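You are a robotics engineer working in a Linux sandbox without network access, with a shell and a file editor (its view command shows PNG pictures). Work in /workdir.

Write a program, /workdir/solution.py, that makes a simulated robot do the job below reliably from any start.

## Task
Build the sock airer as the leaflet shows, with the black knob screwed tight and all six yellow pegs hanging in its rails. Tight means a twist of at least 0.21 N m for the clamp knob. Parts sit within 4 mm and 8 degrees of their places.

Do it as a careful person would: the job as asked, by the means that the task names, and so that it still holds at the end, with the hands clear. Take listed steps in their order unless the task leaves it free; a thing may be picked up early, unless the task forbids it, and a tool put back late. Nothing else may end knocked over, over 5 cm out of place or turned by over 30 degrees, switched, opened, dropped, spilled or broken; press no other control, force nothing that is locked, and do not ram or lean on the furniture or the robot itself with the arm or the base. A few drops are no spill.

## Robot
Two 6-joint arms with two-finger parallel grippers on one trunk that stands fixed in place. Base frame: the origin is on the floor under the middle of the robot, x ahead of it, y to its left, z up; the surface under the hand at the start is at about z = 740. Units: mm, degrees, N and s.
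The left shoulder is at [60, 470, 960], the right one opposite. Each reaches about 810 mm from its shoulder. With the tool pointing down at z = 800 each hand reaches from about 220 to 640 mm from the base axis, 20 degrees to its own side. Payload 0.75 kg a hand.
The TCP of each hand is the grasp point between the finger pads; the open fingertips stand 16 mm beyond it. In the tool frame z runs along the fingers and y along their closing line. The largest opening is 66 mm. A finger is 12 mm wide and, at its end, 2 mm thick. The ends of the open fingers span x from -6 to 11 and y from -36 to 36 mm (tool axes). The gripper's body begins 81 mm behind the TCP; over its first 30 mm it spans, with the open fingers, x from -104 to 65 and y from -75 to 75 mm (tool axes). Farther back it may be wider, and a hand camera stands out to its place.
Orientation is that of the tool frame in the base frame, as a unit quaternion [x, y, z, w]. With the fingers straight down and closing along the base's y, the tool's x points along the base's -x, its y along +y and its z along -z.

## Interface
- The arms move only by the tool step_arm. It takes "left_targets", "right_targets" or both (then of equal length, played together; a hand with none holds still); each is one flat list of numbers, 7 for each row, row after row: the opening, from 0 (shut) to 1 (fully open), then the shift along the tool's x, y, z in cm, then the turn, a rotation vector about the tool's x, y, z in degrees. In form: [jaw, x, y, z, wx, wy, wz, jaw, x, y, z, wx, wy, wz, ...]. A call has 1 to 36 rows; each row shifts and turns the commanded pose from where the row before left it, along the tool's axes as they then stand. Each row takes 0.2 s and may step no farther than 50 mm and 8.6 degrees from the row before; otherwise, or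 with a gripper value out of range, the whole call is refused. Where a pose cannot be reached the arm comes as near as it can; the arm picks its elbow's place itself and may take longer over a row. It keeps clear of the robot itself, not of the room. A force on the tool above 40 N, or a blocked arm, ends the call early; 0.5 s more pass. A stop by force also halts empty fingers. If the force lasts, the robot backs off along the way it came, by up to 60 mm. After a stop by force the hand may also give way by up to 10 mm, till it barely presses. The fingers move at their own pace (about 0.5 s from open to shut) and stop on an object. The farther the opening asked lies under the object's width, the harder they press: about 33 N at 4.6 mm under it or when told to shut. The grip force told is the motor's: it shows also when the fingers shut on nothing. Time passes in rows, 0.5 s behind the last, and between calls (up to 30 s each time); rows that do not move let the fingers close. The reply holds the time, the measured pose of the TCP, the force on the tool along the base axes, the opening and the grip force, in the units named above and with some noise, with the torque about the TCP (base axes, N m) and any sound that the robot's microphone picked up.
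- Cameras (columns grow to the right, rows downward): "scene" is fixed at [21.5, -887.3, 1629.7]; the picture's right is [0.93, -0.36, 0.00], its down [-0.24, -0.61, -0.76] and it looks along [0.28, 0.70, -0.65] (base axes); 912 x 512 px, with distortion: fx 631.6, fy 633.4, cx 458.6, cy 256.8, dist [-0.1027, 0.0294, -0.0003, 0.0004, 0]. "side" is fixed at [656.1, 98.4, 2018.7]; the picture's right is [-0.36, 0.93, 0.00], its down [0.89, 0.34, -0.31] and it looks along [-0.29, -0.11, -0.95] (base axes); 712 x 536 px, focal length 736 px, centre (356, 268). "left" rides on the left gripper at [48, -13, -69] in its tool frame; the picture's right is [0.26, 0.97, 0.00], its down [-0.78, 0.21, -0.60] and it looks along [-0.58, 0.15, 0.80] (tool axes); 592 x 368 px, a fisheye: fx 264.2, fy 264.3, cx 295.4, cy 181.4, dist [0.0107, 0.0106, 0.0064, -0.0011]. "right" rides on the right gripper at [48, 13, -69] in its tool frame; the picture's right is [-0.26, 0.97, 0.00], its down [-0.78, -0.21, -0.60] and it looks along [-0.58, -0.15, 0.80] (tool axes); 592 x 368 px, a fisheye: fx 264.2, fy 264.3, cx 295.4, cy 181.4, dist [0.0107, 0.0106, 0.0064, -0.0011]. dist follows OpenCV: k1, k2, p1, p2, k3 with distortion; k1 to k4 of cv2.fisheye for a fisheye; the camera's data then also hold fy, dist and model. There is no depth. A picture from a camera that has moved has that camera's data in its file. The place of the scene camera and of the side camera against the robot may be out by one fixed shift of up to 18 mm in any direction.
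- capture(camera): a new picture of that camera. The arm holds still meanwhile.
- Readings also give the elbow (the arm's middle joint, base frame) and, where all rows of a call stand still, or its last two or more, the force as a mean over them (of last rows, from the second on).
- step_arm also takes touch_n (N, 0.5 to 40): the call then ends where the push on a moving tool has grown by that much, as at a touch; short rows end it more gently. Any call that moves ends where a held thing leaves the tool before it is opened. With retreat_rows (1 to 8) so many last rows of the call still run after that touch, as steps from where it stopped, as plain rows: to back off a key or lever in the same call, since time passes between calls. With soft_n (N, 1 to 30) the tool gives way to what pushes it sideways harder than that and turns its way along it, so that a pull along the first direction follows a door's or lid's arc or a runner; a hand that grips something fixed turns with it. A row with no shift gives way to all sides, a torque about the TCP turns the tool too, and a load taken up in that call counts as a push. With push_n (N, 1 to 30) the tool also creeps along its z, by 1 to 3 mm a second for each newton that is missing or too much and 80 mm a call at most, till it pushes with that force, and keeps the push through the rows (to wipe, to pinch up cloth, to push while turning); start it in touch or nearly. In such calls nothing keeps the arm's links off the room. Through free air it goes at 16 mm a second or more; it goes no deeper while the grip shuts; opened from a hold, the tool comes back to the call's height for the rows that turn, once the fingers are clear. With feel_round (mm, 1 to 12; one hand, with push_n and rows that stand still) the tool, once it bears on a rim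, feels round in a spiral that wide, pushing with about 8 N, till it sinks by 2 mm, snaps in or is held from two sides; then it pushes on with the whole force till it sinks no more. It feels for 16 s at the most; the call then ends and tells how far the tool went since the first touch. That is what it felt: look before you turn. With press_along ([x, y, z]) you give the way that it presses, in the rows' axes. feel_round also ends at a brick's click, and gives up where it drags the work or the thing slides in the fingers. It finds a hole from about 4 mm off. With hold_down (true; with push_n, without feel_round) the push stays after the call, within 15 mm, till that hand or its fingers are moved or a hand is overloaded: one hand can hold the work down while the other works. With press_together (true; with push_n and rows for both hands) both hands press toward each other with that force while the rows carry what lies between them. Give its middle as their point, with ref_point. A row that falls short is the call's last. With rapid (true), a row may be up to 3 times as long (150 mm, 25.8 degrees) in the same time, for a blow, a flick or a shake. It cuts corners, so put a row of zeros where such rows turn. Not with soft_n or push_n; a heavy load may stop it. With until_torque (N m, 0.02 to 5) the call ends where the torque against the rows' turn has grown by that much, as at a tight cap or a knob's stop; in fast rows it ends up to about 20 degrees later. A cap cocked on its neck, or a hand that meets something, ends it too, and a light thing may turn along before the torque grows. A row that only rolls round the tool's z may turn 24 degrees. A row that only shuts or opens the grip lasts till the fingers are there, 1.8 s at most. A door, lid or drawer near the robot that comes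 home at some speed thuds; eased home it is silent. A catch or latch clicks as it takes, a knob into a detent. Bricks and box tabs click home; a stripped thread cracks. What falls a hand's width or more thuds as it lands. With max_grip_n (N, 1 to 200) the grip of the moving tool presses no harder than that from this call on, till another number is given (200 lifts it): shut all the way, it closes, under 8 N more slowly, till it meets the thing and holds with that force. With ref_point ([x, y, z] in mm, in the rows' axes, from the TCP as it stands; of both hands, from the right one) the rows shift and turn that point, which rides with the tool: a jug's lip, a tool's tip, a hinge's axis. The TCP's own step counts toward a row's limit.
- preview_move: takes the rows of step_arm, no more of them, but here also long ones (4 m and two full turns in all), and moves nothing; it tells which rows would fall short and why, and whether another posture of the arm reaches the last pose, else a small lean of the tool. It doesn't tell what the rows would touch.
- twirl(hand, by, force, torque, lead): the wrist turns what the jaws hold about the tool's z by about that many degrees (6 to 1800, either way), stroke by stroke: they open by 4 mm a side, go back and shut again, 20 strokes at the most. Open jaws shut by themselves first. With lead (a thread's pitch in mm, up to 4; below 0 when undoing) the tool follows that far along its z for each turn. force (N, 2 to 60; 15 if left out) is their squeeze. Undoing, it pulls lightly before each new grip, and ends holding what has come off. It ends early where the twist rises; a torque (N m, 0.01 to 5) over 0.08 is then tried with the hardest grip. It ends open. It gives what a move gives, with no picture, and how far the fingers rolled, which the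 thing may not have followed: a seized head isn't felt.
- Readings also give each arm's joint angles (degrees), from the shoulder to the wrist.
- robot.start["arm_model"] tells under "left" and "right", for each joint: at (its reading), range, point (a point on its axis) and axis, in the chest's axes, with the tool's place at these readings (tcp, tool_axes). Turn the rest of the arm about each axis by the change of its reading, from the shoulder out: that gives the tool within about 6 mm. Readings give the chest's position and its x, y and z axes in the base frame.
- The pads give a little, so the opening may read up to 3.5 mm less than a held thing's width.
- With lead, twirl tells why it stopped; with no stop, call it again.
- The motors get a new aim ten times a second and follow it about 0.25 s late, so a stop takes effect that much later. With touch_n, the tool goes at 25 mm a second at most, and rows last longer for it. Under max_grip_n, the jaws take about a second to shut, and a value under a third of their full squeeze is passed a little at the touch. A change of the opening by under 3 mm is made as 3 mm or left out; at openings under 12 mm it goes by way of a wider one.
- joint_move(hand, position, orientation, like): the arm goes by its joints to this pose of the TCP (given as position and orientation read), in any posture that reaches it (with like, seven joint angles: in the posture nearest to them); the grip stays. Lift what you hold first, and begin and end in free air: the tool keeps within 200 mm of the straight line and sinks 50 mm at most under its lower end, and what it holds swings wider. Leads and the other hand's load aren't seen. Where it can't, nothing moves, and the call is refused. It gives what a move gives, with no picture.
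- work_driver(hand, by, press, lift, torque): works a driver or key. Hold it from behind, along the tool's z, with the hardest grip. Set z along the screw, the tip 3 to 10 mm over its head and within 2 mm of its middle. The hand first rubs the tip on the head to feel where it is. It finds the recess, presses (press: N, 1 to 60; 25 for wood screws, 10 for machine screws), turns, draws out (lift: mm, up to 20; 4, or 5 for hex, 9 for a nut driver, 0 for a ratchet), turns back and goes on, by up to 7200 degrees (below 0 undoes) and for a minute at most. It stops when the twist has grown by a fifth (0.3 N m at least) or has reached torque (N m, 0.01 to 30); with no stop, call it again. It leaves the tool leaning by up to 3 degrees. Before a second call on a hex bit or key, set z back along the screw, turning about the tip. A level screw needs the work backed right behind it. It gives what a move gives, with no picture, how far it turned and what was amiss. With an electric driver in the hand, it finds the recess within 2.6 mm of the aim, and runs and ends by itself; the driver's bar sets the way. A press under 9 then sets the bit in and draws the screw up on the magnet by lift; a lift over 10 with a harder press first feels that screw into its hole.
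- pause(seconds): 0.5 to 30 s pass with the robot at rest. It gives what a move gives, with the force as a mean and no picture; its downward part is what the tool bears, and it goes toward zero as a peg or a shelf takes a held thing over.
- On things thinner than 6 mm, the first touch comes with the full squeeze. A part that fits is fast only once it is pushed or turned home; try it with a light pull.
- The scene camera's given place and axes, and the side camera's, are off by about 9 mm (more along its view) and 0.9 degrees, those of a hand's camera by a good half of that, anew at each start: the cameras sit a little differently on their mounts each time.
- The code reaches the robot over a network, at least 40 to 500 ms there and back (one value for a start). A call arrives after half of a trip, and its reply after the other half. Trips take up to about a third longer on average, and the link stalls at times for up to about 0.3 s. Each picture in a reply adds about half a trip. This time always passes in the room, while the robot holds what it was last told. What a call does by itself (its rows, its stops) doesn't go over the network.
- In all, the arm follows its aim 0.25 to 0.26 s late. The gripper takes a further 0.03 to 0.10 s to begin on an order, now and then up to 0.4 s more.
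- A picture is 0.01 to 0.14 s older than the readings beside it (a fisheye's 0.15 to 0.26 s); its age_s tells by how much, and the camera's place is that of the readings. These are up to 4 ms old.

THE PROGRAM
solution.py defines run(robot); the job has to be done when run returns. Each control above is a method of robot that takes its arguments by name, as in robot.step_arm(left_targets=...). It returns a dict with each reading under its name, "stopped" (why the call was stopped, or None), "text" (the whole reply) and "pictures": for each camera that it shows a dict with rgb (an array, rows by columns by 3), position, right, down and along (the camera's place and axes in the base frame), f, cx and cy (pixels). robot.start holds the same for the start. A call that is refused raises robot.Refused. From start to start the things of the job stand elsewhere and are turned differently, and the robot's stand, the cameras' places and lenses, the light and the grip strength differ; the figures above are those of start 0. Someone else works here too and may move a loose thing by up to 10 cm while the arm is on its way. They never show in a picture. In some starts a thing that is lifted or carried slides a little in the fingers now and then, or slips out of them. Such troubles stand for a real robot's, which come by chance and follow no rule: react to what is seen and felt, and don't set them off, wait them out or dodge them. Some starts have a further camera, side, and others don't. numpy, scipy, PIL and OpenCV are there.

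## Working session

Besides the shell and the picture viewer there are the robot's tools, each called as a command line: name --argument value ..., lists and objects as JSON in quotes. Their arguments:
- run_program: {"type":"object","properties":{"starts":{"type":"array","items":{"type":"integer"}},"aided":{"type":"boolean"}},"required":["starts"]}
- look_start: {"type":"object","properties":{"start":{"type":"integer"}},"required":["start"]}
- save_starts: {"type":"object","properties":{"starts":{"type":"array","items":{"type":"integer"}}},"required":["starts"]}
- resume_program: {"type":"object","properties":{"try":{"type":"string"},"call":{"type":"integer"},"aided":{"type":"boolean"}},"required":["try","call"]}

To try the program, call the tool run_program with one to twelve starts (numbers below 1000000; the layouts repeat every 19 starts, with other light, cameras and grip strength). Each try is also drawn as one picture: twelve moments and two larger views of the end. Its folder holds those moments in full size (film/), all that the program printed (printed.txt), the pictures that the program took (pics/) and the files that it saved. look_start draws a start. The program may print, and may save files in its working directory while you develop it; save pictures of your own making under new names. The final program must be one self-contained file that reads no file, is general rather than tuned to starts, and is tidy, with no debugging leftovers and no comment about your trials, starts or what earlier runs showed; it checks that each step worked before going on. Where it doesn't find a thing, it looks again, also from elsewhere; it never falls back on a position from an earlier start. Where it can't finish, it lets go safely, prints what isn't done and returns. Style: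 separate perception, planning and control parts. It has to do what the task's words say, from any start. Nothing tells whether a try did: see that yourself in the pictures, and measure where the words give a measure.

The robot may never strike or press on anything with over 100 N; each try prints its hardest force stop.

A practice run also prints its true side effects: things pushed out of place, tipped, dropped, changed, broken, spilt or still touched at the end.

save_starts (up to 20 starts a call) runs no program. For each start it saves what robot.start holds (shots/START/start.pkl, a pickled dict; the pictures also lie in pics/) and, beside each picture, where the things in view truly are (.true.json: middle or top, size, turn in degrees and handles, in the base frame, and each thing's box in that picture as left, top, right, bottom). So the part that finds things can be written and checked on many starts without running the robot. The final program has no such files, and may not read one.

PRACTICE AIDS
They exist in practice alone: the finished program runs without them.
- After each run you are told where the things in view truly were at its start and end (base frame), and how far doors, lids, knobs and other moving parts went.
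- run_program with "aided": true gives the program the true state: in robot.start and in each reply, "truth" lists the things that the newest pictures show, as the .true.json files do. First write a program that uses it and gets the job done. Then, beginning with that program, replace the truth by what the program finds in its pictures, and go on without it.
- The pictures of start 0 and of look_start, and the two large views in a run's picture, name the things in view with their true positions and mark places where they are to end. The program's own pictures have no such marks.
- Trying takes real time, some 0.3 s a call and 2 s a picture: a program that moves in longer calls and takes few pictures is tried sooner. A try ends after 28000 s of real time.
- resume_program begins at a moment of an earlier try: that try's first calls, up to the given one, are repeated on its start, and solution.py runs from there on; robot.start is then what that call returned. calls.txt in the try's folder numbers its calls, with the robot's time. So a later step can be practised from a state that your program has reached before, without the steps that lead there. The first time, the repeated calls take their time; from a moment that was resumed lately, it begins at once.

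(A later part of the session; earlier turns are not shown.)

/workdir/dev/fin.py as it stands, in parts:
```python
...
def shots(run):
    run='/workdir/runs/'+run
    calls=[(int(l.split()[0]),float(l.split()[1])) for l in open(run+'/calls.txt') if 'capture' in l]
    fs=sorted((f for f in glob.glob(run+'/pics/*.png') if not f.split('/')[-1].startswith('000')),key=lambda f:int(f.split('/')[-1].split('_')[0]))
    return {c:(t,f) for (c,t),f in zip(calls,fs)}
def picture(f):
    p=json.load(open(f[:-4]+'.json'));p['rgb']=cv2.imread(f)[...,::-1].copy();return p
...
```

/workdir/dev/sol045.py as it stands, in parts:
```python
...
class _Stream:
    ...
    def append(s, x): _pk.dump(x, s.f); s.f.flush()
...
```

View /workdir/runs/046_start157/film.png

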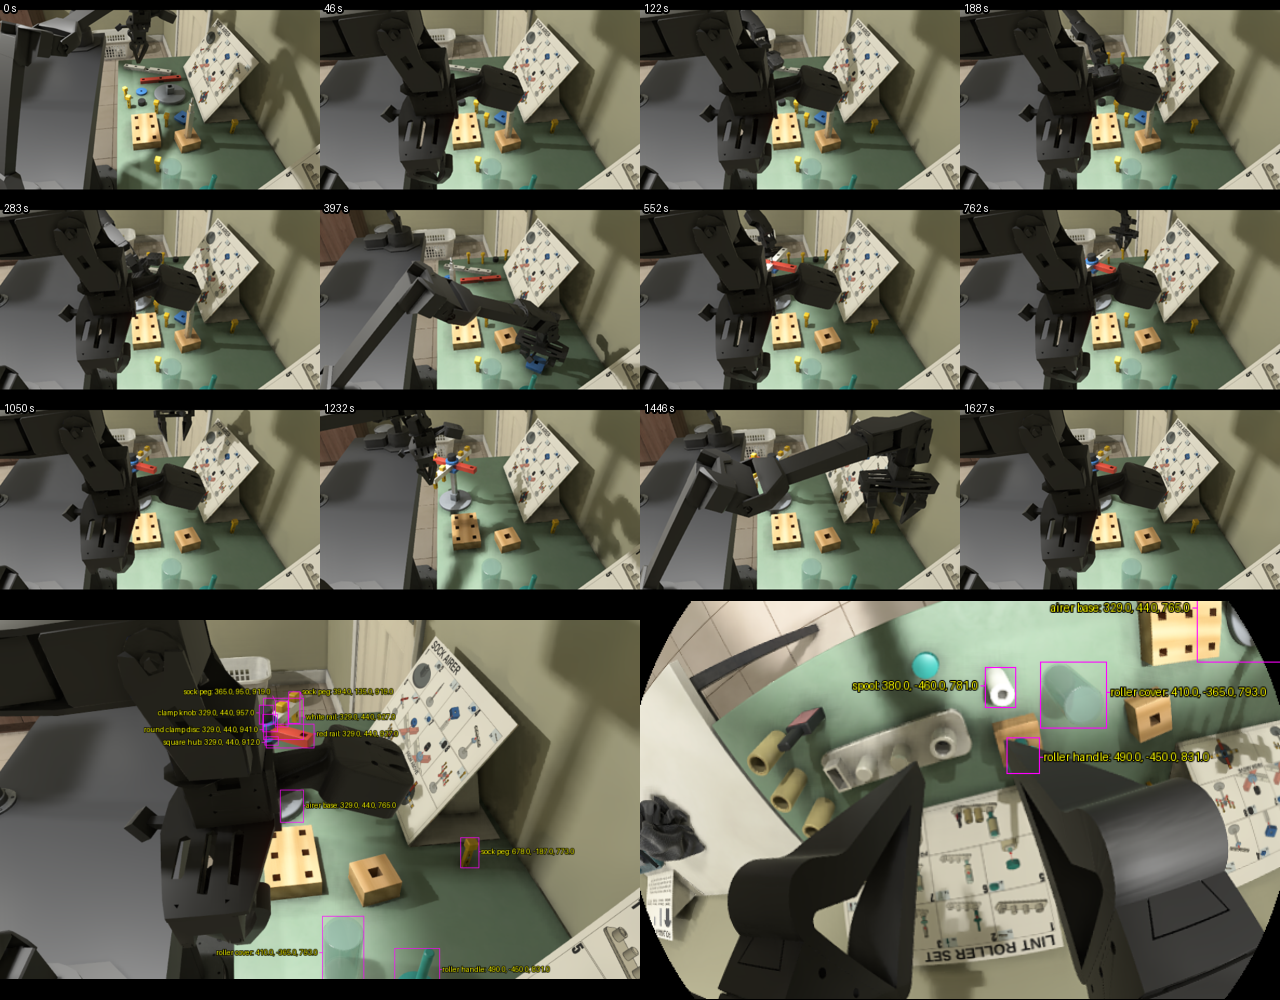

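```bash
cd /workdir; export OMP_NUM_THREADS=1; awk '{print $1,$2,$3,$4,$5,$6}' runs/046_start157/calls.txt | cut -c1-90 | sed -n '440,560p' | awk '{printf "%s | ", substr($0,1,45)} NR%4==0{print ""}'; sed -n 1,3p runs/046_start157/calls.txt | cut -c1-400; cat src/f_grasps.py | sed -n 1,135p
```

```text
440 947.7 s step_arm   | 441 951.1 s step_arm   | 442 951.9 s joint_move   | 443 953.0 s step_arm   | 
444 955.6 s step_arm   | 445 955.7 s capture   | 446 961.8 s step_arm   | 447 967.0 s step_arm   | 
448 968.5 s step_arm   | 449 968.6 s capture   | 450 970.6 s step_arm   | 451 971.4 s step_arm   | 
452 972.5 s step_arm   | 453 973.7 s step_arm   | 454 976.1 s step_arm   | 455 985.0 s step_arm   | 
456 988.0 s step_arm   | 457 988.0 s capture   | 458 992.1 s step_arm   | 459 992.2 s capture   | 
460 994.2 s step_arm   | 461 994.3 s capture   | 462 995.4 s step_arm   | 463 996.3 s step_arm   | 
464 997.9 s step_arm   | 465 1003.3 s step_arm   | 466 1004.4 s step_arm   | 467 1007.9 s step_arm   | 
468 1008.6 s joint_move   | 469 1009.8 s step_arm   | 470 1012.4 s step_arm   | 471 1012.4 s capture   | 
472 1018.6 s step_arm   | 473 1020.4 s step_arm   | 474 1020.5 s capture   | 475 1023.4 s step_arm   | 
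476 1024.7 s step_arm   | 477 1025.9 s step_arm   | 478 1027.1 s step_arm   | 479 1030.7 s step_arm   | 
480 1036.9 s step_arm   | 481 1037.8 s step_arm   | 482 1042.6 s step_arm   | 483 1042.7 s capture   | 
484 1046.1 s step_arm   | 485 1046.2 s capture   | 486 1050.4 s step_arm   | 487 1050.5 s capture   | 
488 1055.1 s step_arm   | 489 1055.2 s capture   | 490 1061.2 s step_arm   | 491 1061.2 s capture   | 
492 1065.3 s step_arm   | 493 1065.3 s capture   | 494 1069.3 s step_arm   | 495 1069.4 s capture   | 
496 1073.4 s step_arm   | 497 1073.5 s capture   | 498 1077.7 s step_arm   | 499 1081.7 s step_arm   | 
500 1081.8 s capture   | 501 1086.2 s step_arm   | 502 1086.2 s capture   | 503 1090.9 s step_arm   | 
504 1091.0 s capture   | 505 1094.8 s step_arm   | 506 1094.8 s capture   | 507 1100.9 s step_arm   | 
508 1100.9 s capture   | 509 1105.5 s step_arm   | 510 1105.6 s capture   | 511 1109.6 s step_arm   | 
512 1109.7 s capture   | 513 1113.2 s step_arm   | 514 1113.2 s capture   | 515 1118.0 s step_arm   | 
516 1137.2 s step_arm   | 517 1139.2 s step_arm   | 518 1139.3 s capture   | 519 1142.1 s step_arm   | 
520 1143.5 s step_arm   | 521 1144.6 s step_arm   | 522 1145.6 s step_arm   | 523 1149.2 s step_arm   | 
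524 1155.4 s step_arm   | 525 1156.4 s step_arm   | 526 1161.2 s step_arm   | 527 1161.2 s capture   | 
528 1164.7 s step_arm   | 529 1164.7 s capture   | 530 1168.9 s step_arm   | 531 1169.0 s capture   | 
532 1173.6 s step_arm   | 533 1173.7 s capture   | 534 1179.7 s step_arm   | 535 1179.8 s capture   | 
536 1183.8 s step_arm   | 537 1183.8 s capture   | 538 1187.9 s step_arm   | 539 1188.0 s capture   | 
540 1192.0 s step_arm   | 541 1192.0 s capture   | 542 1196.3 s step_arm   | 543 1200.4 s step_arm   | 
544 1200.4 s capture   | 545 1204.9 s step_arm   | 546 1204.9 s capture   | 547 1209.6 s step_arm   | 
548 1209.6 s capture   | 549 1213.5 s step_arm   | 550 1213.5 s capture   | 551 1219.5 s step_arm   | 
552 1219.6 s capture   | 553 1224.2 s step_arm   | 554 1224.3 s capture   | 555 1228.1 s step_arm   | 
556 1228.2 s capture   | 557 1231.6 s step_arm   | 558 1231.7 s capture   | 559 1236.7 s step_arm   | 
560 1255.0 s step_arm   | 1 0.8 s joint_move
2 1.6 s joint_move
3 7.6 s step_arm


# ======================================================================================
# Planning: grasps, moves, and the site to build on
# ======================================================================================

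Grasp = collections.namedtuple("Grasp", "pose width opening")
Move = collections.namedtuple("Move", "cost side thing grasp goal")

BACK_OFF, TABLE_RISE, WORKING_ROOM = 45.0, 30.0, 170.0
TABLE_WEIGHT, SEAT_WEIGHT, RELAY_COST, DEAD_END = 0.5, 1.5, 3.0, 60.0

# For each kind: the points where the pads may go, the turns that bring y onto a closing direction, the widths there.
RAIL_GRIPS = ([(x, 0, 9) for x in (28, -28, 40, -40)],
              [*turn("z", [0, 180]), *ON_SIDE @ turn("z", [0, 180])], (25, 25, 18, 18))
GRIPS = {
    "base": ([(0, 0, 36)], SQUARE, 32),
    "post": ([(0, 0, 125), (0, 0, 95), (0, 0, 65)], SQUARE, 18),
    "hub": ([(0, 0, 8)], SQUARE, 54),
    "white rail": RAIL_GRIPS,
    "red rail": RAIL_GRIPS,
    "disc": ([(0, 0, 7.5)], ROUND, 49.5),
    "knob": ([(0, 0, 13)], ROUND, 31),
    "peg": ([(0, 0, 58)], SQUARE, (18, 20)),
}
# How far above its seat a part is brought.
RISE = {"base": 0, "post": 48, "hub": 64, "white rail": 52, "red rail": 52, "disc": 34, "knob": 22, "peg": 62}
# The tilts of the tool for seating a part. The camera has to see the foot of one that goes into a hole, and the
# knob from the side.
SEATING_TILTS = {"post": (-15, 0), "peg": (-30, 7.5), "knob": (-22.5, 7.5)}


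@functools.cache
def grasps_of(kind):
    """Tool poses in the thing's frame, their tilts, how much each is disliked, and the widths."""
    points, closings, widths = GRIPS[kind]
    ways, grasps = zip(closings, np.resize(widths, len(closings))), []
    for (rank, point), (closing, width), tilt in itertools.product(enumerate(points), ways, np.arange(-180, 180, 7.5)):
        pose = shift(*point) @ closing @ POINTING_DOWN @ turn("y", tilt) @ shift(*-PAD)
        pose = pose @ shift(z=-2.0 * (kind in ("post", "peg") and abs(tilt) > 30))
        lowest = carry(pose, np.array(finger_section(16, 0, 0, 0)))[:, 2].min()
        dislike = 0.4 * (rank // 2 if "rail" in kind else rank)
        grasps.append((shift(z=max(0, 2.5 - lowest)) @ pose, tilt, dislike, width))
    return [np.array(column) for column in zip(*grasps)]


def make_grasp(kind, index):
    poses, _, _, widths = grasps_of(kind)
    return Grasp(poses[index], widths[index], min(widths.max() + 13, 66))


def rise_of(thing):
    """How far a thing has to be lifted to come free."""
    return TABLE_RISE if thing.lowest() < TABLE_Z + 3 else RISE[thing.kind]


def strain(model, tools, rise):
    """How awkward it is for an arm to work at tool poses and above them; inf where it cannot."""
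    joints = model.joints(np.array([tools, shift(z=rise) @ tools, tools @ shift(z=-BACK_OFF)]))
    margin = joint_margin(joints).min(0)
    excess = [(75 - joints[..., 2].min(0)) / 14, (joints[0, ..., 2] - 115) / 14, (np.abs(joints[0, ..., 3]) - 25) / 25,
              angle_between(tools[..., :3, 2], -Z) / 25]
    camera_on_top = tools[..., 2, 0] > 0.05
    cost = (np.maximum(excess, 0) ** 2).sum(0) + 8 / (np.abs(margin) + 3) + 0.6 * camera_on_top
    return np.where((margin > 1) & (np.abs(joints - joints[0]).max((0, -1)) < 40), cost, np.inf)


def handling_costs(model, thing, obstacles, rise, allowed=True):
    """For each grasp, the cost of taking or leaving the thing where it is; inf where impossible."""
    tools = thing.pose_in_grip() @ grasps_of(thing.kind)[0]
    costs = np.where(allowed, strain(model, tools, rise), np.inf)
    able = np.isfinite(costs)
    if able.any():
        tools = tools[able]
        stations = [shift(z=rise * k) @ tools for k in (0, 0.3, 0.6, 1)]
        stations += [tools @ shift(z=-BACK_OFF * k) for k in (0.4, 1)]
        grasp = make_grasp(thing.kind, 0)
        room = Body(model, grasp.opening).clearance(obstacles.plus(thing), model.joints(np.array(stations)))
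        lowest = room.min(0)
        if thing.lowest() < TABLE_Z + 3:  # The fingers must not meet a neighbour as they close.
            centres, radii = gripper_spheres(model.side, round(grasp.width))
            lowest = np.minimum(lowest, obstacles.clearance(carry(tools, centres[radii < 10]), radii[radii < 10]))
        costs[able] += np.where(lowest > 0, 10 / (np.abs(lowest) + 2) + 8 / (np.abs(room[[3, 5]].min(0)) + 2), np.inf)
    return costs


def taking_costs(models, thing, obstacles):
    """The cost of taking the thing, for each arm and grasp."""
    others, dislike = obstacles.without(thing), grasps_of(thing.kind)[2]
    costs = [handling_costs(models[side], thing, others, rise_of(thing)) for side in SIDES]
    return TABLE_WEIGHT * np.array(costs) + dislike


def fit_for_seating(kind):
    """Which grasps of a part will do for seating it."""
    low, high = SEATING_TILTS.get(kind, (-60, 60))
    poses, tilts, _, _ = grasps_of(kind)
    return (low <= tilts) & (tilts <= high) & (np.abs(poses[:, 2, 1]) < 0.1)


def seating_costs(models, seats, obstacles):
    """The cost of seating a part, for each seat, arm and grasp."""
    kind = seats[0].kind
    slant = np.maximum(np.abs(grasps_of(kind)[1]) - 22.5, 0) * (kind != "peg")
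    costs = [[handling_costs(models[side], Thing(kind, seat.pose()), obstacles, RISE[kind], fit_for_seating(kind))
              for side in SIDES] for seat in seats]
    return SEAT_WEIGHT * np.array(costs) + (slant / 5) ** 2


def cheapest(costs, thing, goals):
    """The move that belongs to the least of costs given for each goal, arm and grasp."""
    goal, side, grasp = np.unravel_index(costs.argmin(), costs.shape)
    return Move(costs.min(), SIDES[side], thing, make_grasp(thing.kind, grasp), goals[goal])


def free_places(thing, obstacles, rests, count):
    """Up to `count` poses of the thing on free parts of the table, and how crowded or unsteady each is."""
    room, rng, draws = FloorRoom(obstacles), np.random.default_rng(0), 25000
    spots = rng.choice(np.append(room.places(20, 1), [room.origin], 0), draws)
    poses = shift(*spots.T) @ turn("z", rng.uniform(0, 360, draws)) @ rng.choice(rests, draws)
    gaps = room.at(carry(poses, thing.shape.edges[::len(thing.shape.edges) // 30, 0])).min(1)
    free = np.nonzero(gaps > 10)[0][:count]
    is_tall = np.ptp(carry(poses[free], thing.shape.corners)[..., 2], axis=1) > 100
    is_tipped = (poses[free, 2, 2] < 0.9) & (thing.kind != "post")
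    return poses[free], 40 / np.minimum(gaps[free], 45) + 12 * is_tall + 3 * is_tipped


def rough_costs(model, places, grasps, *surroundings):
    """Costs of handling a thing on the table by the wrist's room alone, for each set of obstacles, place and grasp."""
    costs = np.full((len(surroundings), len(places), len(grasps)), np.inf, np.float32)
    wrists = carry(places, carry(grasps, Z[None] * -WRIST_TO_TCP)[:, 0]) - SHOULDERS[model.side]
    closing, pointing = (places[:, 2, :3] @ grasps[:, :3, axis].T for axis in (1, 2))
    pairs = np.argwhere((np.abs(closing) < 0.2) & (pointing < -0.35) & (length(wrists) < 610))
    for place, grasp in (chunk.T for chunk in np.array_split(pairs, len(pairs) // 5000 + 1) if len(chunk)):
        tools = places[place] @ grasps[grasp]
```

```bash
cd /workdir/dev; export OMP_NUM_THREADS=1; cat > t82.py <<'EOF'
from fin import *
S=shots('046_start157')
ims=[]
for c in (474,518,562):
    c=min(S,key=lambda k:abs(k-c));t,f=S[c];print(c,t,f)
    p=picture(f);print({k:np.round(v,2).tolist() for k,v in p.items() if k in('position','along','right','down')})
    ims.append(cv2.imread(f))
cv2.imwrite('/tmp/a.png',np.vstack([cv2.resize(i,None,fx=1.6,fy=1.6) for i in ims[:2]]))
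EOF
python t82.py; cat ../runs/046_start157/pics/$(ls ../runs/046_start157/pics | grep json | tail -1) | head -c 800; cat ../src/g_control.py
```

```text
474 1020.5 /workdir/runs/046_start157/pics/521_right.png
{'position': [573.4, -214.7, 857.4], 'right': [-0.16, 0.97, 0.19], 'down': [0.31, -0.13, 0.94], 'along': [0.94, 0.21, -0.28]}
518 1139.3 /workdir/runs/046_start157/pics/567_right.png
{'position': [573.3, -217.8, 857.1], 'right': [-0.18, 0.97, 0.19], 'down': [0.3, -0.13, 0.95], 'along': [0.94, 0.22, -0.26]}
562 1257.0 /workdir/runs/046_start157/pics/613_right.png
{'position': [576.4, -218.5, 861.2], 'right': [-0.19, 0.96, 0.19], 'down': [0.3, -0.12, 0.95], 'along': [0.93, 0.23, -0.27]}
{"position": [575.9, -219.0, 858.9], "right": [-0.202, 0.9608, 0.1897], "down": [0.294, -0.1253, 0.9475], "along": [0.9342, 0.2472, -0.2572], "f": 264.2, "cx": 295.4, "cy": 181.4, "fy": 264.3, "dist": [0.0107, 0.0106, 0.0064, -0.0011], "model": "fisheye", "age_s": 0.23}

# ======================================================================================
# Control: one arm
# ======================================================================================

TAP = 0.65  # Degrees by which the shoulder leads when it presses lightly.


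class Trouble(Exception):
    """A step did not go as planned, and the table has to be looked over again."""


class Rethink(Exception):
    """A step was broken off because things are known to be other than planned."""


class Arm:
    """Sends an arm its rows, keeps track of the commanded pose and makes up for the joints' lag."""

    def __init__(self, robot, side):
        self.robot, self.side, self.model = robot, side, ArmModel(side)
        self.jaw = 1.0
        self.load = self.grasp = self.origin = None
        self.drift = np.eye(4)
        self.lag_found = np.zeros((2, 6))
        self.rising = np.full(6, 0.5)
        self.read(robot.start)
        self.first_picture = robot.start["pictures"][side]
        self.camera_mount = inverse(self.reading) @ camera_pose(self.first_picture)
        self.take_over(self.joints)

    def read(self, reply):
        """Takes the readings from a reply; the tool's pose refines the rounded joint angles."""
        attitude = Rotation.from_quat(reply[self.side + "_orientation"]).as_matrix()
        self.reading = pose_of(attitude, reply[self.side + "_position"])
        angles = np.delete(reply[self.side + "_joint angles"], 2) * (MIRROR if self.side == "left" else 1)
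        here, *moved = link_frames(SHOULDERS[self.side], angles + np.eye(7, 6, -1) * 0.03)[2]
        misfit, *slopes = to_twist(inverse(here) @ np.array([self.reading, *moved])) / np.repeat([0.15, 0.08], 3)
        slopes = np.array(slopes)
        self.joints = angles + 0.03 * np.linalg.solve(slopes @ slopes.T + np.eye(6), slopes @ misfit)
        self.opening = reply[self.side + "_width"]
        self.force = np.array(reply[self.side + "_ft_force"])
        self.torque = np.array(reply[self.side + "_torque"])
        return reply

    def tool(self):
        """Where the tool is, with the drift from the model that the last picture showed."""
        return self.drift @ self.model.tool(self.joints)

    def take_over(self, command):
        """Sets the commanded pose anew, so that the rows to come start from a known one."""
        pose = link_frames(SHOULDERS[self.side], command)[2]
        self.read(self.robot.joint_move(hand=self.side, position=pose[:3, 3].tolist(),
                                        orientation=Rotation.from_matrix(pose[:3, :3]).as_quat().tolist()))
        self.command = command

    def relax(self):
        """Commands the arm to stay where it is, pressing on nothing."""
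        self.rising[:] = 0.5
        self.take_over(self.joints + self.lags(self.joints, 0.5))

    def lags(self, joints, rising):
        """How far each joint's command must lead it; `rising` is 1 as its angle rises, 0 as it falls."""
        reach = length(link_frames(np.zeros(3), joints)[1][:2, 3])
        down, up = self.lag_found + [[-0.15, 0.1 - 0.0056 * reach, -0.7, -0.2, -0.4, -0.2],
                                     [0.15, 0.7 - 0.0021 * reach, 0.3, 0.2, 0.15, 0.2]]
        return down + (up - down) * rising

    def play(self, commands, **options):
        """Plays joint commands, one for each row. Returns why they were stopped, or None."""
        for first in range(0, len(commands), 36):
            chunk = np.array([self.command, *commands[first:first + 36]])
            poses = link_frames(SHOULDERS[self.side], chunk)[2]
            steps = to_twist(inverse(poses[:-1]) @ poses[1:]) * [0.1, 0.1, 0.1, 1, 1, 1]
            rows = np.insert(steps, 0, self.jaw, axis=1).round(6).ravel().tolist()
            reply = self.read(self.robot.step_arm(**{self.side + "_targets": rows}, **options))
            self.command = chunk[-1]
            if reply["stopped"] or "push_n" in options:
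                self.relax()
            self.check_hold()
            if reply["stopped"]:
                return reply["stopped"]
        return None

    def check_hold(self):
        """Tells by the opening whether the load is gone, or has slid till the fingers caught a thinner part of it."""
        if self.load and self.opening < 4:
            kind, self.load = self.load.kind, None
            raise Trouble(f"the {kind} has slipped out of the fingers")
        if self.load and self.opening < self.grasp.width - 5:
            self.grasp = self.grasp._replace(width=self.opening)
            raise Trouble(f"the {self.load.kind} has slid in the fingers")

    def follow(self, path, pace=35.0, learn=True, **options):
        """Moves through the joint angles of a path, by at most `pace` mm a row, easing in at its end.

        What the joints fall short by is added to their lags; `learn` may also name single joints for that.
        """
        corners = np.array([self.joints, *path])
        if joint_margin(corners[1:]).min() < -6:
            raise Trouble("a pose is out of reach")
        passed = np.append(0, np.cumsum(travel(corners[:-1], corners[1:]) + 1e-6))
        marks, step = [passed[-1]], min(pace, 3.0)
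        while marks[0] > step:
            marks.insert(0, marks[0] - step)
            step = min(pace, 1.8 * step)
        marks = np.union1d(marks, passed[1:]) if len(path) < 6 else np.array(marks)
        wanted = np.stack([np.interp(marks, passed, column) for column in corners.T], 1)
        commands, turned = [self.command], self.joints.copy()
        for joints in wanted:
            moved = np.abs(joints - turned) > 0.04
            self.rising = np.where(moved, joints > turned, self.rising)
            turned = np.where(moved, joints, turned)
            commands += small_steps(commands[-1], joints + self.lags(joints, self.rising))
        stopped = self.play(commands[1:], **options)
        if not stopped and self.force[2] < 22:
            short = 0.8 * learn * np.clip(corners[-1] - self.joints, -0.8, 0.8)
            self.lag_found = np.clip(self.lag_found + short * [self.rising == 0, self.rising == 1], -1.1, 1.1)
        return stopped

    def glide(self, *goals, pace=8.0, **options):
        """Moves the tool along straight lines through the poses."""
        poses = inverse(self.drift) @ np.array([self.tool(), *goals])
        path = np.concatenate([straight_path(self.model, a, b) for a, b in zip(poses, poses[1:])])
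        return self.follow(path, pace, **options)

    def approach(self, start, goal):
        """Comes to the goal by way of `start`, with every joint taking a run-up from one side.

        The same approach falls short in the same way, so a second one is more exact than the first.
        """
        first, last = self.model.joints(inverse(self.drift) @ np.array([start, goal]))
        run_up = np.where(first - last > -0.2, 1, -1) * np.maximum(np.abs(first - last), 0.6)
        return self.follow([last + run_up, last], 8.0)

    def swings(self, point):
        """For each base axis, the turns of waist, shoulder and wrist pitch that move a point of the tool 1 mm along it.

        Also the turns that roll the tool by a degree and leave that point in place.
        """
        used = np.eye(6)[[0, 1, 4, 5]]
        here, *moved = carry(self.model.tool(self.joints + [0 * used[0], *used]), point[None])[:, 0]
        swings = np.linalg.solve(np.array(moved[:3]) - here, used[:3])
        return swings, used[3] - (moved[3] - here) @ swings

    def tap(self, joints, ease):
        """Presses down lightly with the shoulder, aims the other joints at some angles, and tells if the hand sank.

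        Waist and wrist are too soft to drag anything; with `ease` the shoulder lets up first, so that they can follow.
        """
        is_shoulder, before = np.arange(6) == 1, self.joints[1]
        self.rising = np.where(is_shoulder, 1.0, 0.5)
        pressing = np.where(is_shoulder, before + TAP, joints) + self.lags(joints, self.rising)
        eased = np.where(is_shoulder, before + self.lags(joints, 0.3), pressing)
        unhindered(self.play([eased] * (3 if ease else 0) + [pressing] * 2))
        return self.joints[1] - before > TAP / 3.5

    def roll(self, angle, pace, **options):
        """Turns the last joint alone to an angle, by `pace` degrees a row."""
        goal = np.append(self.command[:5], angle)
        return self.play(np.linspace(self.command, goal, int(abs(angle - self.command[5]) / pace) + 2)[1:], **options)

    def set_opening(self, opening, **options):
        self.jaw = float(np.clip(opening / 66, 0, 1))
        self.play([self.command] * 2, **options)

    def look(self):
        picture = self.robot.capture(camera=self.side)["pictures"][self.side]
        joints = solve_joints(SHOULDERS[self.side], camera_pose(picture) @ inverse(self.camera_mount))
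        return View(picture, self.model, joints, self.opening)

    def imagine(self, joints):
        """A view that tells what would be in sight at other joint angles."""
        view = View(self.first_picture, self.model, joints, self.opening)
        if self.load:
            view.hidden |= view.covered_by(Thing(self.load.kind, view.tool @ self.load.pose).hulls())
        return view


def camera_pose(picture):
    axes = np.array([picture["right"], picture["down"], picture["along"]]).T
    return pose_of(Rotation.from_matrix(axes).as_matrix(), picture["position"])


def small_steps(start, goal):
    """Joint commands from one to another, close enough together for single rows."""
    distance, angle = gap(*link_frames(np.zeros(3), np.array([start, goal]))[2])
    return list(np.linspace(start, goal, int(max(distance / 42, angle / 7.5)) + 2)[1:])
```

View /tmp/a.png

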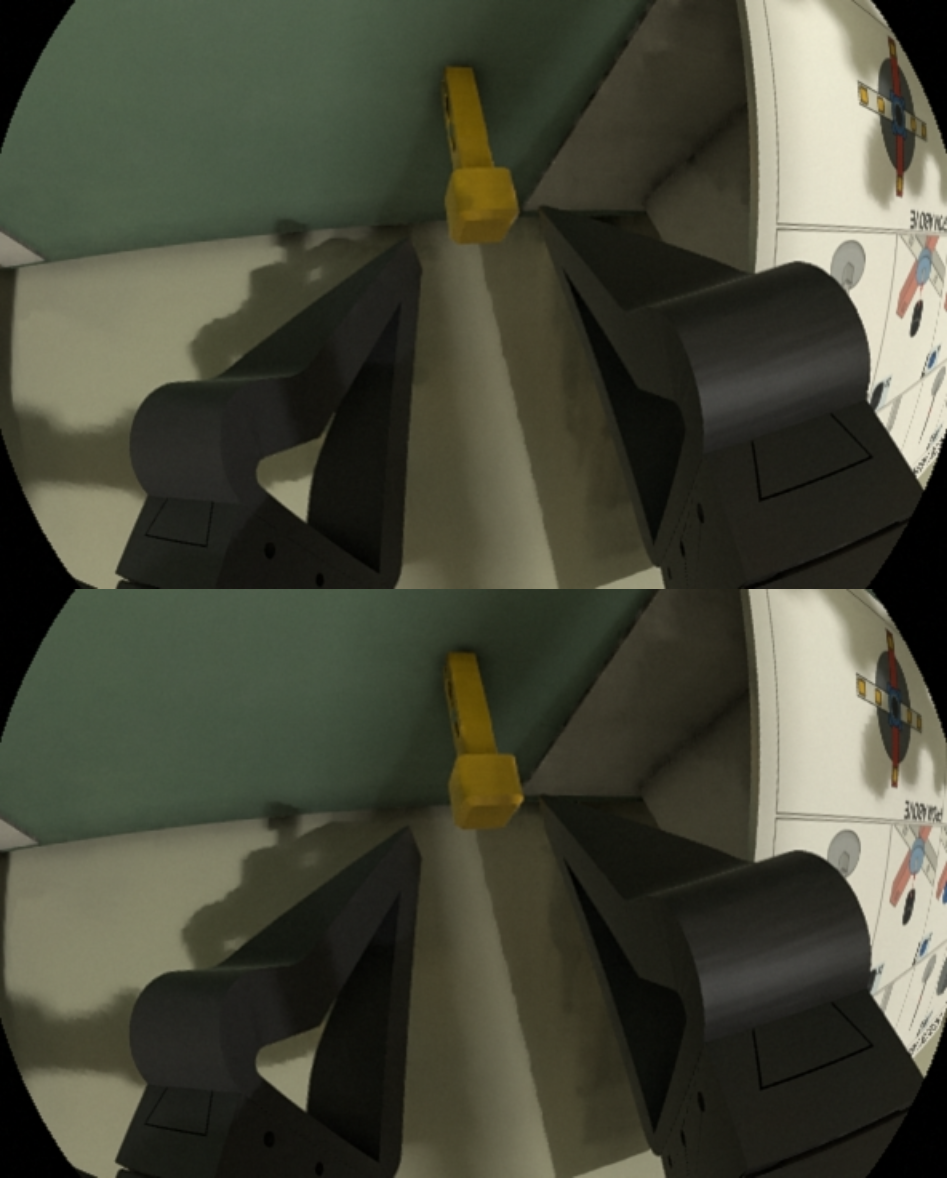

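```bash
cd /workdir; cat > solution.py <<'EOF'
def run(robot):
    print(robot.start["text"])
    print(robot.capture(camera="right")["text"][:200])
    robot.capture(camera="scene")
EOF
cat dev/rec.py; cat dev/build.py; grep -n "skew" src/*.py
```

```text
# ---- dev only: recorder -------------------------------------------------------------
import pickle as _pk, time as _tm, traceback as _tb, os as _os, sys as _sys, io as _io
np.set_printoptions(suppress=True, linewidth=200, precision=2)
cv2.setNumThreads(1)
class _Stream:
    def __init__(s): s.f = open("log.pkl", "wb")
    def append(s, x): _pk.dump(x, s.f); s.f.flush()
class Recorder:
    now = None
    def __init__(s, robot, first=0):
        s._r = robot; s.start = robot.start; s.Refused = robot.Refused; s.calls = s.first = first; s.time = robot.start.get("time")
        s.log = _Stream(); s.log.append(("start", {}, s._strip(robot.start))); s.trace = open("trace.txt", "w", buffering=1); s.shots = 0; Recorder.now = s
    def _strip(s, rep):
        out = dict(rep)
        out["pictures"] = {k: dict(v, rgb=cv2.imencode(".png", v["rgb"], [cv2.IMWRITE_PNG_COMPRESSION, 1])[1]) for k, v in rep.get("pictures", {}).items()}
        return out
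    def note(s, tag, **kw): s.log.append(("note", dict(kw, tag=tag), None))
    def __getattr__(s, name):
        if name.startswith("__"): raise AttributeError(name)
        def call(**kw):
            s.calls += 1
            try: rep = getattr(s._r, name)(**kw)
            except s.Refused as e:
                s.log.append((name, kw, str(e))); TRACE("REFUSED", name, str(e)); raise
            s.time = rep.get("time", s.time)
            extra = [l for l in rep["text"].split("\n") if not l.startswith(("time", "left", "right", "chest", "stops so far"))]
            if extra and name != "capture": TRACE("says", name, extra)
            s.log.append((name, kw, s._strip(rep))); return rep
        return call
    def save(s): s.log.f.close()
def _draw(v, things, sc=2, gamma=.8):
    im = cv2.resize((255 * (v.image[..., ::-1] / 255) ** gamma).astype(np.uint8), None, fx=sc, fy=sc, interpolation=cv2.INTER_CUBIC)
    for t in things:
        s = EdgeSamples.of(v, t, things)
        if len(s.points) < 2: continue
        s.match(1)
        for p, o, w in zip(s.pixels, s.offsets, s.weights): cv2.circle(im, tuple(np.round(((p + .5) * sc - .5) * 16).astype(int)), int(7 * sc), (255, 0, 255) if w > 0 and abs(o) < .9 else (255, 255, 0), -1, cv2.LINE_AA, 4)
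    return im[::-1, ::-1].copy()
def TRACE(*a, view=None, things=()):
    r = Recorder.now
    if r is None: return
    tag = ""
    if view is not None:
        r.shots += 1; tag = " [v%03d]" % r.shots; cv2.imwrite("v%03d.jpg" % r.shots, _draw(view, list(things)), [cv2.IMWRITE_JPEG_QUALITY, 88])
        r.note("view", n=r.shots, call=r.calls, camera=view.camera.copy(), tool=view.tool.copy(), joints=view.joints, opening=view.opening, side=view.model.side, errors=view.model.errors.copy(), things=[(t.kind, t.pose.copy()) for t in things])
    print("%4d %6.1f %4.0f" % (r.calls, r.time, _tm.process_time()), *("%.2f" % x if isinstance(x, float) else x for x in a), tag, file=r.trace)
class _P(_pk.Pickler):
    def persistent_id(s, o):
        if isinstance(o, Recorder): return "robot"
        if o is Recorder.now.Refused: return "refused"
        if isinstance(o, np.ndarray) and o.shape == (368, 592, 3): return "rgb"
        if isinstance(o, Ground):
            if not hasattr(o, "path"):
                o.path = _os.path.abspath("ground%d.pkl" % Recorder.now.calls); _pk.dump(o.__dict__, open(o.path, "wb"))
            return "ground:" + o.path
        if isinstance(o, Shape): return "shape:" + next(k for k, v in SHAPES.items() if v is o)
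        if isinstance(o, type) and globals().get(o.__name__) is o: return "class:" + o.__name__
class _U(_pk.Unpickler):
    def persistent_load(s, p):
        if p == "refused": return Recorder.now.Refused if Recorder.now else KeyError
        if p == "rgb": return np.zeros((368, 592, 3), np.uint8)
        if p.startswith("ground:"):
            g = Ground.__new__(Ground); g.__dict__.update(_pk.load(open(p[7:], "rb"))); return g
        return Recorder.now if p == "robot" else SHAPES[p[6:]] if p.startswith("shape:") else globals()[p[6:]]
    def find_class(s, m, n): return globals()[n] if m == "__main__" else super().find_class(m, n)
def CHECK(state):
    r = Recorder.now
    if r.calls - r.first > 1400: raise SystemError("dev cap")
    _P(open("cp%d.pkl" % r.calls, "wb")).dump(state); TRACE("checkpoint", r.calls)
def RESTORE(path): return _U(open(path, "rb")).load()
def shoulder_torque(arm):
    return float(np.cross((arm.reading[:3, 3] - SHOULDERS[arm.side]) / 1000, arm.force) @ -turn("z", arm.joints[0])[:3, 1])
"""build.py dev [run call] [extra.py] | final"""
import sys,glob,re
src=''.join(open(f).read() for f in sorted(glob.glob('/workdir/src/*.py')))
if sys.argv[1]=='final':
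    src=''.join(l for l in src.splitlines(True) if not re.match(r'\s*(TRACE|CHECK)\(',l))
    open('/workdir/solution.py','w').write(src)
else:
    a=sys.argv[2:];extra=open(a.pop()).read() if a and a[-1].endswith('.py') else ''
    cp=repr(f'/workdir/runs/{a[0]}/cp{a[1]}.pkl') if a else None
    open('/workdir/solution.py','w').write(src+open('/workdir/dev/rec.py').read()+f'''
def main(job):
    job.build(); job.clear_hands()
    print("Not done: " + ", ".join(job.undone()) if job.undone() else "The airer is built.")
{extra}
def run(robot):
    import resource
    r = Recorder(robot, {a[1] if a else 0})
    try: main(RESTORE({cp}) if {cp} else Job(r))
    except Exception: print(_tb.format_exc()[-700:]); TRACE(_tb.format_exc())
    finally: r.save(); print("cpu", round(_tm.process_time()), "MB", resource.getrusage(0).ru_maxrss >> 10, "calls", r.calls, "t", r.time)
''')
src/b_models.py:220:    `support` tells how well the pictures bore it out when it was found. It `is_askew` if it lies on or against other
src/b_models.py:221:    things. Where it cannot be gripped squarely, the closing fingers are left to turn it by `skew`.
src/b_models.py:226:        self.support, self.is_askew, self.skew = 1.0, False, 0
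src/b_models.py:229:        return shift(*self.middle()) @ turn("z", self.skew) @ shift(*-self.middle()) @ self.pose
src/d_finding.py:181:    def poses_askew(self, kind, known, foreign, count):
src/d_finding.py:327:def fit_askew(views, thing, others):
src/d_finding.py:332:    thing.is_askew, views, to_middle = True, best_views(views, thing, 6, others), shift(*thing.shape.middle)
src/d_finding.py:349:    candidates = Votes(views, 4.0, 160, known, sight_up_to).poses_askew(kind, known, foreign, 10)
src/d_finding.py:350:    rated = [(score, fit_askew(views, Thing(kind, pose), known)) for score, pose in candidates]
src/d_watching.py:23:    lying = [thing for thing in things if not thing.is_askew]
src/d_watching.py:47:        spreads = [4, 4, 1.5, 3, 3, 8] if thing.is_askew else [4, 4, 0.5, 0.2, 0.2, 8]
src/d_watching.py:184:    if support < SURE + 0.1 and highest and part.kind in ("hub", *PEG_HOLES):  # It may lie askew on the post's square.
src/j_job.py:123:        """Makes a thing possible to handle: by moving what hinders, a skewed grip, less spare room, or a push.
src/j_job.py:133:        TRACE("free", thing.kind, [t.kind for t in near], len(hindered), world.daring, thing.skew)
src/j_job.py:138:        elif not thing.skew and thing.kind != "base":
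src/j_job.py:139:            for skew in (15, -15, 25, -25):
src/j_job.py:140:                thing.skew = skew
src/j_job.py:143:            thing.skew = 0
src/j_job.py:147:        world.daring = thing.skew = 0
```

resume_program --try "046_start157" --call 477

```text
start 157: the program ran to its end; ended at 1026 s after 2 calls; force stops 0; side effects: pa peg3 is still touched; picture: runs/047_start157/film.png
truly, at the start (base frame, mm): airer base middle [484.0, 68.0, 765.0], turned -86.0 degrees; airer post middle [496.0, -212.0, 847.0], turned -79.0 degrees; square hub middle [510.0, -87.0, 746.0], turned -51.0 degrees; white rail middle [402.0, 287.0, 749.0], turned 158.0 degrees; red rail middle [459.0, 186.0, 749.0], turned 1.0 degrees; sock peg middle [380.0, -307.0, 773.0], turned 68.0 degrees; sock peg middle [289.0, 66.0, 773.0], turned -58.0 degrees; sock peg middle [301.0, 7.0, 773.0], turned -23.0 degrees; sock peg middle [675.0, -187.0, 773.0], turned 0.0 degrees; sock peg middle [438.0, -120.0, 773.0], turned -117.0 degrees; sock peg middle [410.0, -41.0, 773.0], turned -25.0 degrees; round clamp disc middle [359.0, 106.0, 745.0], turned 98.0 degrees; clamp knob middle [355.0, 24.0, 751.0], turned 84.0 degrees; peg block middle [355.0, -145.0, 758.0], turned -90.0 degrees; post block middle [496.0, -212.0, 760.0], turned -79.0 degrees; roller cover middle [410.0, -365.0, 793.0], turned 90.0 degrees
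truly, at the end (base frame, mm): airer base middle [329.0, 44.0, 765.0], turned -123.0 degrees; airer post middle [329.0, 44.0, 857.0], turned -122.0 degrees; square hub middle [329.0, 44.0, 912.0], turned 54.0 degrees; white rail middle [329.0, 44.0, 927.0], turned -126.0 degrees; red rail middle [329.0, 44.0, 927.0], turned 145.0 degrees; sock peg middle [293.0, -6.0, 919.0], turned -126.0 degrees; sock peg middle [260.0, 93.0, 919.0], turned -35.0 degrees; sock peg middle [394.0, 135.0, 919.0], turned -126.0 degrees; sock peg middle [676.0, -188.0, 773.0], turned 0.0 degrees; sock peg middle [263.0, -47.0, 919.0], turned -126.0 degrees; sock peg middle [365.0, 95.0, 919.0], turned -126.0 degrees; round clamp disc middle [329.0, 44.0, 941.0], turned -115.0 degrees; clamp knob middle [329.0, 44.0, 957.0], turned 135.0 degrees; post block middle [496.0, -212.0, 760.0], turned -79.0 degrees; leaflet middle [687.0, 82.0, 873.0], turned -92.0 degrees; roller cover middle [410.0, -365.0, 793.0], turned 90.0 degrees
time: 1025.9
left_position: [300.3, 492.3, 1082.5]
left_orientation: [-0.048, 0.998, 0.003, 0.043]
left_ft_force: [0.5, 0.2, 0.0]
left_mean force: [0.57, -0.03, 0.08]
left_torque: [0.01, 0.02, -0.01]
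left_width: 32.9
left_grip_force: 0.1
left_joint angles: [-5.2, -25.3, 0.0, 110.6, -0.1, 89.9, 0.3]
left_elbow: [-13.8, 463.2, 1257.2]
right_position: [671.4, -189.7, 810.5]
right_orientation: [-0.177, 0.927, 0.08, 0.321]
right_ft_force: [-12.9, -6.3, 1.9]
right_mean force: [-12.88, -5.75, 2.25]
right_torque: [0.1, -0.18, -0.05]
right_width: 20.6
right_grip_force: 33.6
right_joint angles: [24.6, 53.1, 0.0, 61.7, 0.1, 26.6, 2.9]
right_elbow: [311.0, -354.9, 1092.0]
right joints allow a turn about the tool's z of: [170.0, -180.0]
chest position: [0.0, -0.0, 960.0]
chest axes: [[1.0, 0.0, 0.0], [0.0, 1.0, 0.0], [0.0, 0.0, 1.0]]
taken
```

```bash
cd /workdir; cp /tmp/solution_046_final.py solution.py; ls runs | tail -3
```

```text
046_start159
046_start160
047_start157
```

```bash
cd /workdir; cmp solution.py /tmp/solution_046_final.py && echo "final in place"; grep -l "squarely" runs/*/printed.txt | tr '\n' ' '; for f in $(grep -l "squarely" runs/*/trace.txt); do echo == $f; grep -A14 "squarely" $f | grep -E "squarely|gripped|look at|TROUBLE|RETHINK|down|SEATED" | cut -c1-170 | head -8; done; grep -n "def see_held" -A32 src/d_watching.py; grep -n "def see_loose" -A28 src/d_watching.py; grep -n "def place_for_load" -A22 src/f_grasps.py; sed -n 214,262p src/b_models.py
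```

```text
final in place
runs/040_start63/printed.txt runs/041_start82/printed.txt runs/042_start100/printed.txt runs/044_start113/printed.txt runs/044_start119/printed.txt runs/045_start139/printed.txt runs/046_start157/printed.txt == runs/040_start63/trace.txt
 143  394.5    8 RETHINK the knob cannot be gripped squarely 
 143  394.5   11 RETHINK there is little room 
 143  394.5   13 RETHINK there is little room 
 148  428.4   20 TROUBLE the knob could not be gripped where it lay ['step', 'place_base', 'set_aside', 'free'] 
== runs/041_start82/trace.txt
 508 1234.9  119 RETHINK the peg cannot be gripped squarely 
 511 1242.9  119 look at peg 0.66 [-1.63  0.27  0.23 -0.02  0.07  0.63]  [v094]
 514 1249.9  119 gripped peg 17.00 18 [ 0.15  0.23  0.58 -0.13 -0.12 -0.11] 
== runs/044_start113/trace.txt
 163  418.3   96 RETHINK the hub cannot be gripped squarely 
 166  444.9   97 look at hub 0.79 [ 1.19 -0.66  0.25 -0.01 -0.08  0.08]  [v018]
 169  450.0   97 gripped hub 54.10 54 [-0.34 -0.72  0.9   0.1   0.12  0.15] 
== runs/044_start119/trace.txt
 461  993.8  118 RETHINK the peg cannot be gripped squarely 
 464 1002.3  119 look at peg 0.71 [-1.39 -0.55  0.26 -0.04  0.03 -5.7 ]  [v098]
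 467 1008.2  119 gripped peg 16.80 18 [-0.68  1.63 -0.08 -0.27 -0.27 -0.2 ] 
 472 1020.4  120 down [-0.75 -0.04  0.37  0.15 -0.09  0.06] 
 476 1025.4  120 look at peg 0.75 [ 1.96 -0.42  0.15  0.07  0.02 -0.87]  [v100]
 480 1040.2  120 look at peg 0.70 [ 0.84  1.19  0.28 -0.02 -0.02 -1.04]  [v101]
 483 1045.5  120 gripped peg 16.80 18 [-0.31  0.17  0.39 -0.19  0.14 -0.34] 
== runs/045_start139/trace.txt
 486 1121.0  134 RETHINK the peg cannot be gripped squarely 
 489 1128.6  134 look at peg 0.71 [-2.67  2.96 -0.01  0.09  0.1  -0.02]  [v091]
 493 1135.3  134 gripped peg 17.00 18 [-0.57 -0.73 -0.07  0.34 -0.07  0.25] 
67:def see_held(view, load, slide=0):
68-    """Fits a thing whose pose is given in the tool frame, hides it in the picture and returns the support.
69-
70-    It may have slid by up to `slide` toward its foot.
71-    """
72-    def slack(fitted):
73-        return freedom(fitted, pad, [1.5, 0.5, 1.5, 0.7, 3, 1])
74-
75-    pad, first = view.tool @ shift(*PAD), Thing(load.kind, view.tool @ load.pose)
76-    held = copy.copy(first)
77-    support = best_fit([view], held, first.pose @ shift(z=-np.arange(0, slide + 1, 7.0)), slack)
78-    if support < SURE:
79-        slips = likely_moves([view], [first], [], pad, [8, 0, 10, 0, 28, 0])
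80-        support = best_fit([view], held, [held.pose, *(slips @ first.pose)], slack, doubt=0.07)
81-    TRACE("load", load.kind, support, to_twist(inverse(shift(*PAD)) @ inverse(view.tool) @ held.pose @ inverse(load.pose) @ shift(*PAD)))
82-    load.pose = inverse(view.tool) @ held.pose
83-    view.hidden |= view.covered_by(held.hulls())
84-    return support
85-
86-
87-def shown(view, things, screens):
88-    """How much of each thing's outline lies open to a view."""
89-    return np.array([EdgeSamples.of(view, thing, [*things, *screens]).worth.sum() for thing in things])
90-
91-
92-def fit_tower(views, parts, screens, schedule):
93-    """Fits the cameras and the parts built so far, and returns each one's support.
94-
95-    The whole may shift and turn on the table, the post rocks in its socket, and each part may turn about it.
96-    The round base alone shows too little of how it is turned.
97-    """
98-    base = parts[0]
99-    socket = base.pose @ shift(z=(POST_SEAT + SOCKET_TOP) / 2)
44:def see_loose(view, thing, screens):
45-    """Fits a loose thing in a close picture and returns the support."""
46-    def slack(fitted):
47-        spreads = [4, 4, 1.5, 3, 3, 8] if thing.is_askew else [4, 4, 0.5, 0.2, 0.2, 8]
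48-        return freedom(fitted, shift(*fitted.middle()), spreads)
49-
50-    first = Thing(thing.kind, thing.pose)
51-    others = [other for other in screens if other is not thing]
52-    support = best_fit([view], thing, [first.pose], slack, others, WIDE)
53-    if support < SURE:
54-        moves = likely_moves([view], [first], others, shift(*first.middle()), [14, 14, 0, 0, 0, 15])
55-        is_standing_peg = thing.kind == "peg" and abs(first.pose[2, 2]) > 0.9
56-        guesses = moves[:2, None] @ first.pose @ turn("z", [-30, 0, 30]) if is_standing_peg else moves @ first.pose
57-        support = best_fit([view], thing, [thing.pose, *guesses.reshape(-1, 4, 4)], slack, others)
58-    if "rail" in thing.kind and abs(thing.pose[2, 0]) < 0.1:
59-        moves = likely_moves([view], [thing], others, thing.pose, [110, 0, 0, 0, 0, 0])
60-        support = best_fit([view], thing, [thing.pose, *(moves @ thing.pose)], slack, others)
61-        see_notch([view], thing, others)
62-    if thing.kind in ("disc", "knob"):
63-        thing.pose = thing.pose @ turn("z", heading((inverse(thing.pose) @ first.pose)[:3, 0]))
64-    return support
65-
66-
67-def see_held(view, load, slide=0):
68-    """Fits a thing whose pose is given in the tool frame, hides it in the picture and returns the support.
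69-
70-    It may have slid by up to `slide` toward its foot.
71-    """
72-    def slack(fitted):
186:def place_for_load(model, load, opening, obstacles):
187-    """A free place where an arm can put down what it holds, however it holds it; None if there is none."""
188-    places, awkwardness = free_places(load, obstacles, resting_poses(load.kind)[:3], 5000)
189-    costs = rough_costs(model, places, inverse(load.pose)[None], obstacles)[0, :, 0] + awkwardness
190-    for k in np.argsort(costs)[:min(200, np.isfinite(costs).sum())]:
191-        tool = places[k] @ inverse(load.pose)
192-        stations = np.array([tool, shift(z=TABLE_RISE) @ tool, tool @ shift(z=-BACK_OFF)])
193-        if Body(model, opening).clearance(obstacles, model.joints(stations)).min() > 0:
194-            return places[k]
195-    return None
196-
197-
198-def random_attitudes(rng, count, most_tilt):
199-    """Attitudes of the tool that point more or less down."""
200-    azimuths, tilts, rolls = rng.uniform(0, [360, most_tilt, 360], (count, 3)).T
201-    return turn("z", azimuths) @ turn("y", tilts) @ turn("z", rolls) @ POINTING_DOWN
202-
203-
204-def useful_pushes(models, thing, others):
205-    """Pushes that bring a thing to a free place: the cost of taking it there, where the fingertips start, their way."""
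206-    outline, room = carry(thing.pose, thing.shape.edges[::4, 0]) + 5 * Z, FloorRoom(others)
207-    middle = np.append(thing.middle()[:2], min(thing.middle()[2], thing.lowest() + 9))
208-    for way, reach in itertools.product(turn("z", np.arange(0, 360, 15))[:, :3, 0], (30, 55, 90)):
    return turn("z", np.arange(0, 360, 360 / TURN_SYMMETRY.get(kind, 2)))


class Thing:
    """One thing in the room, with its pose in the base frame.

    `support` tells how well the pictures bore it out when it was found. It `is_askew` if it lies on or against other
    things. Where it cannot be gripped squarely, the closing fingers are left to turn it by `skew`.
    """

    def __init__(self, kind, pose):
        self.kind, self.shape, self.pose = kind, SHAPES[kind], pose
        self.support, self.is_askew, self.skew = 1.0, False, 0

    def pose_in_grip(self):
        return shift(*self.middle()) @ turn("z", self.skew) @ shift(*-self.middle()) @ self.pose

    def middle(self):
        return carry(self.pose, self.shape.middle[None])[0]

    def turned_over(self):
        """Its pose after half a turn about its own x axis."""
        return self.pose @ shift(*self.shape.middle) @ UPSIDE_DOWN @ shift(*-self.shape.middle)

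    def lowest(self):
        return carry(self.pose, self.shape.edges[:, 0])[:, 2].min()

    def hulls(self):
        """For each solid, points whose convex hull is that solid."""
        for centre, half, is_round in self.shape.solids:
            flat = carry(turn("z", np.arange(0, 360, 30)), X[None])[:, 0] if is_round else [X + Y, X - Y, Y - X, -X - Y]
            yield carry(self.pose, centre + half * np.concatenate([np.array(flat) + Z, np.array(flat) - Z]))

    def around(self, point, radius):
        """A copy of the thing that has only the edges near a point."""
        part, near = copy.copy(self), length(carry(self.pose, self.shape.edges[:, 0]) - point) < radius
        part.shape = copy.copy(self.shape)
        part.shape.edges, part.shape.hollow = self.shape.edges[near], self.shape.hollow[near]
        return part

    def distance(self, points):
        return self.shape.distance((points - self.pose[:3, 3]) @ self.pose[:3, :3])


def make_airer():
    """The parts in the leaflet's order, placed in the frame of the airer's base."""
    hub = POST_SEAT + POST_SHOULDER
    rails = {"white rail": shift(z=hub + HUB_HEIGHT), "red rail": shift(z=hub + HUB_HEIGHT) @ turn("z", 90)}
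    disc = hub + HUB_HEIGHT + RAIL_HEIGHT
```

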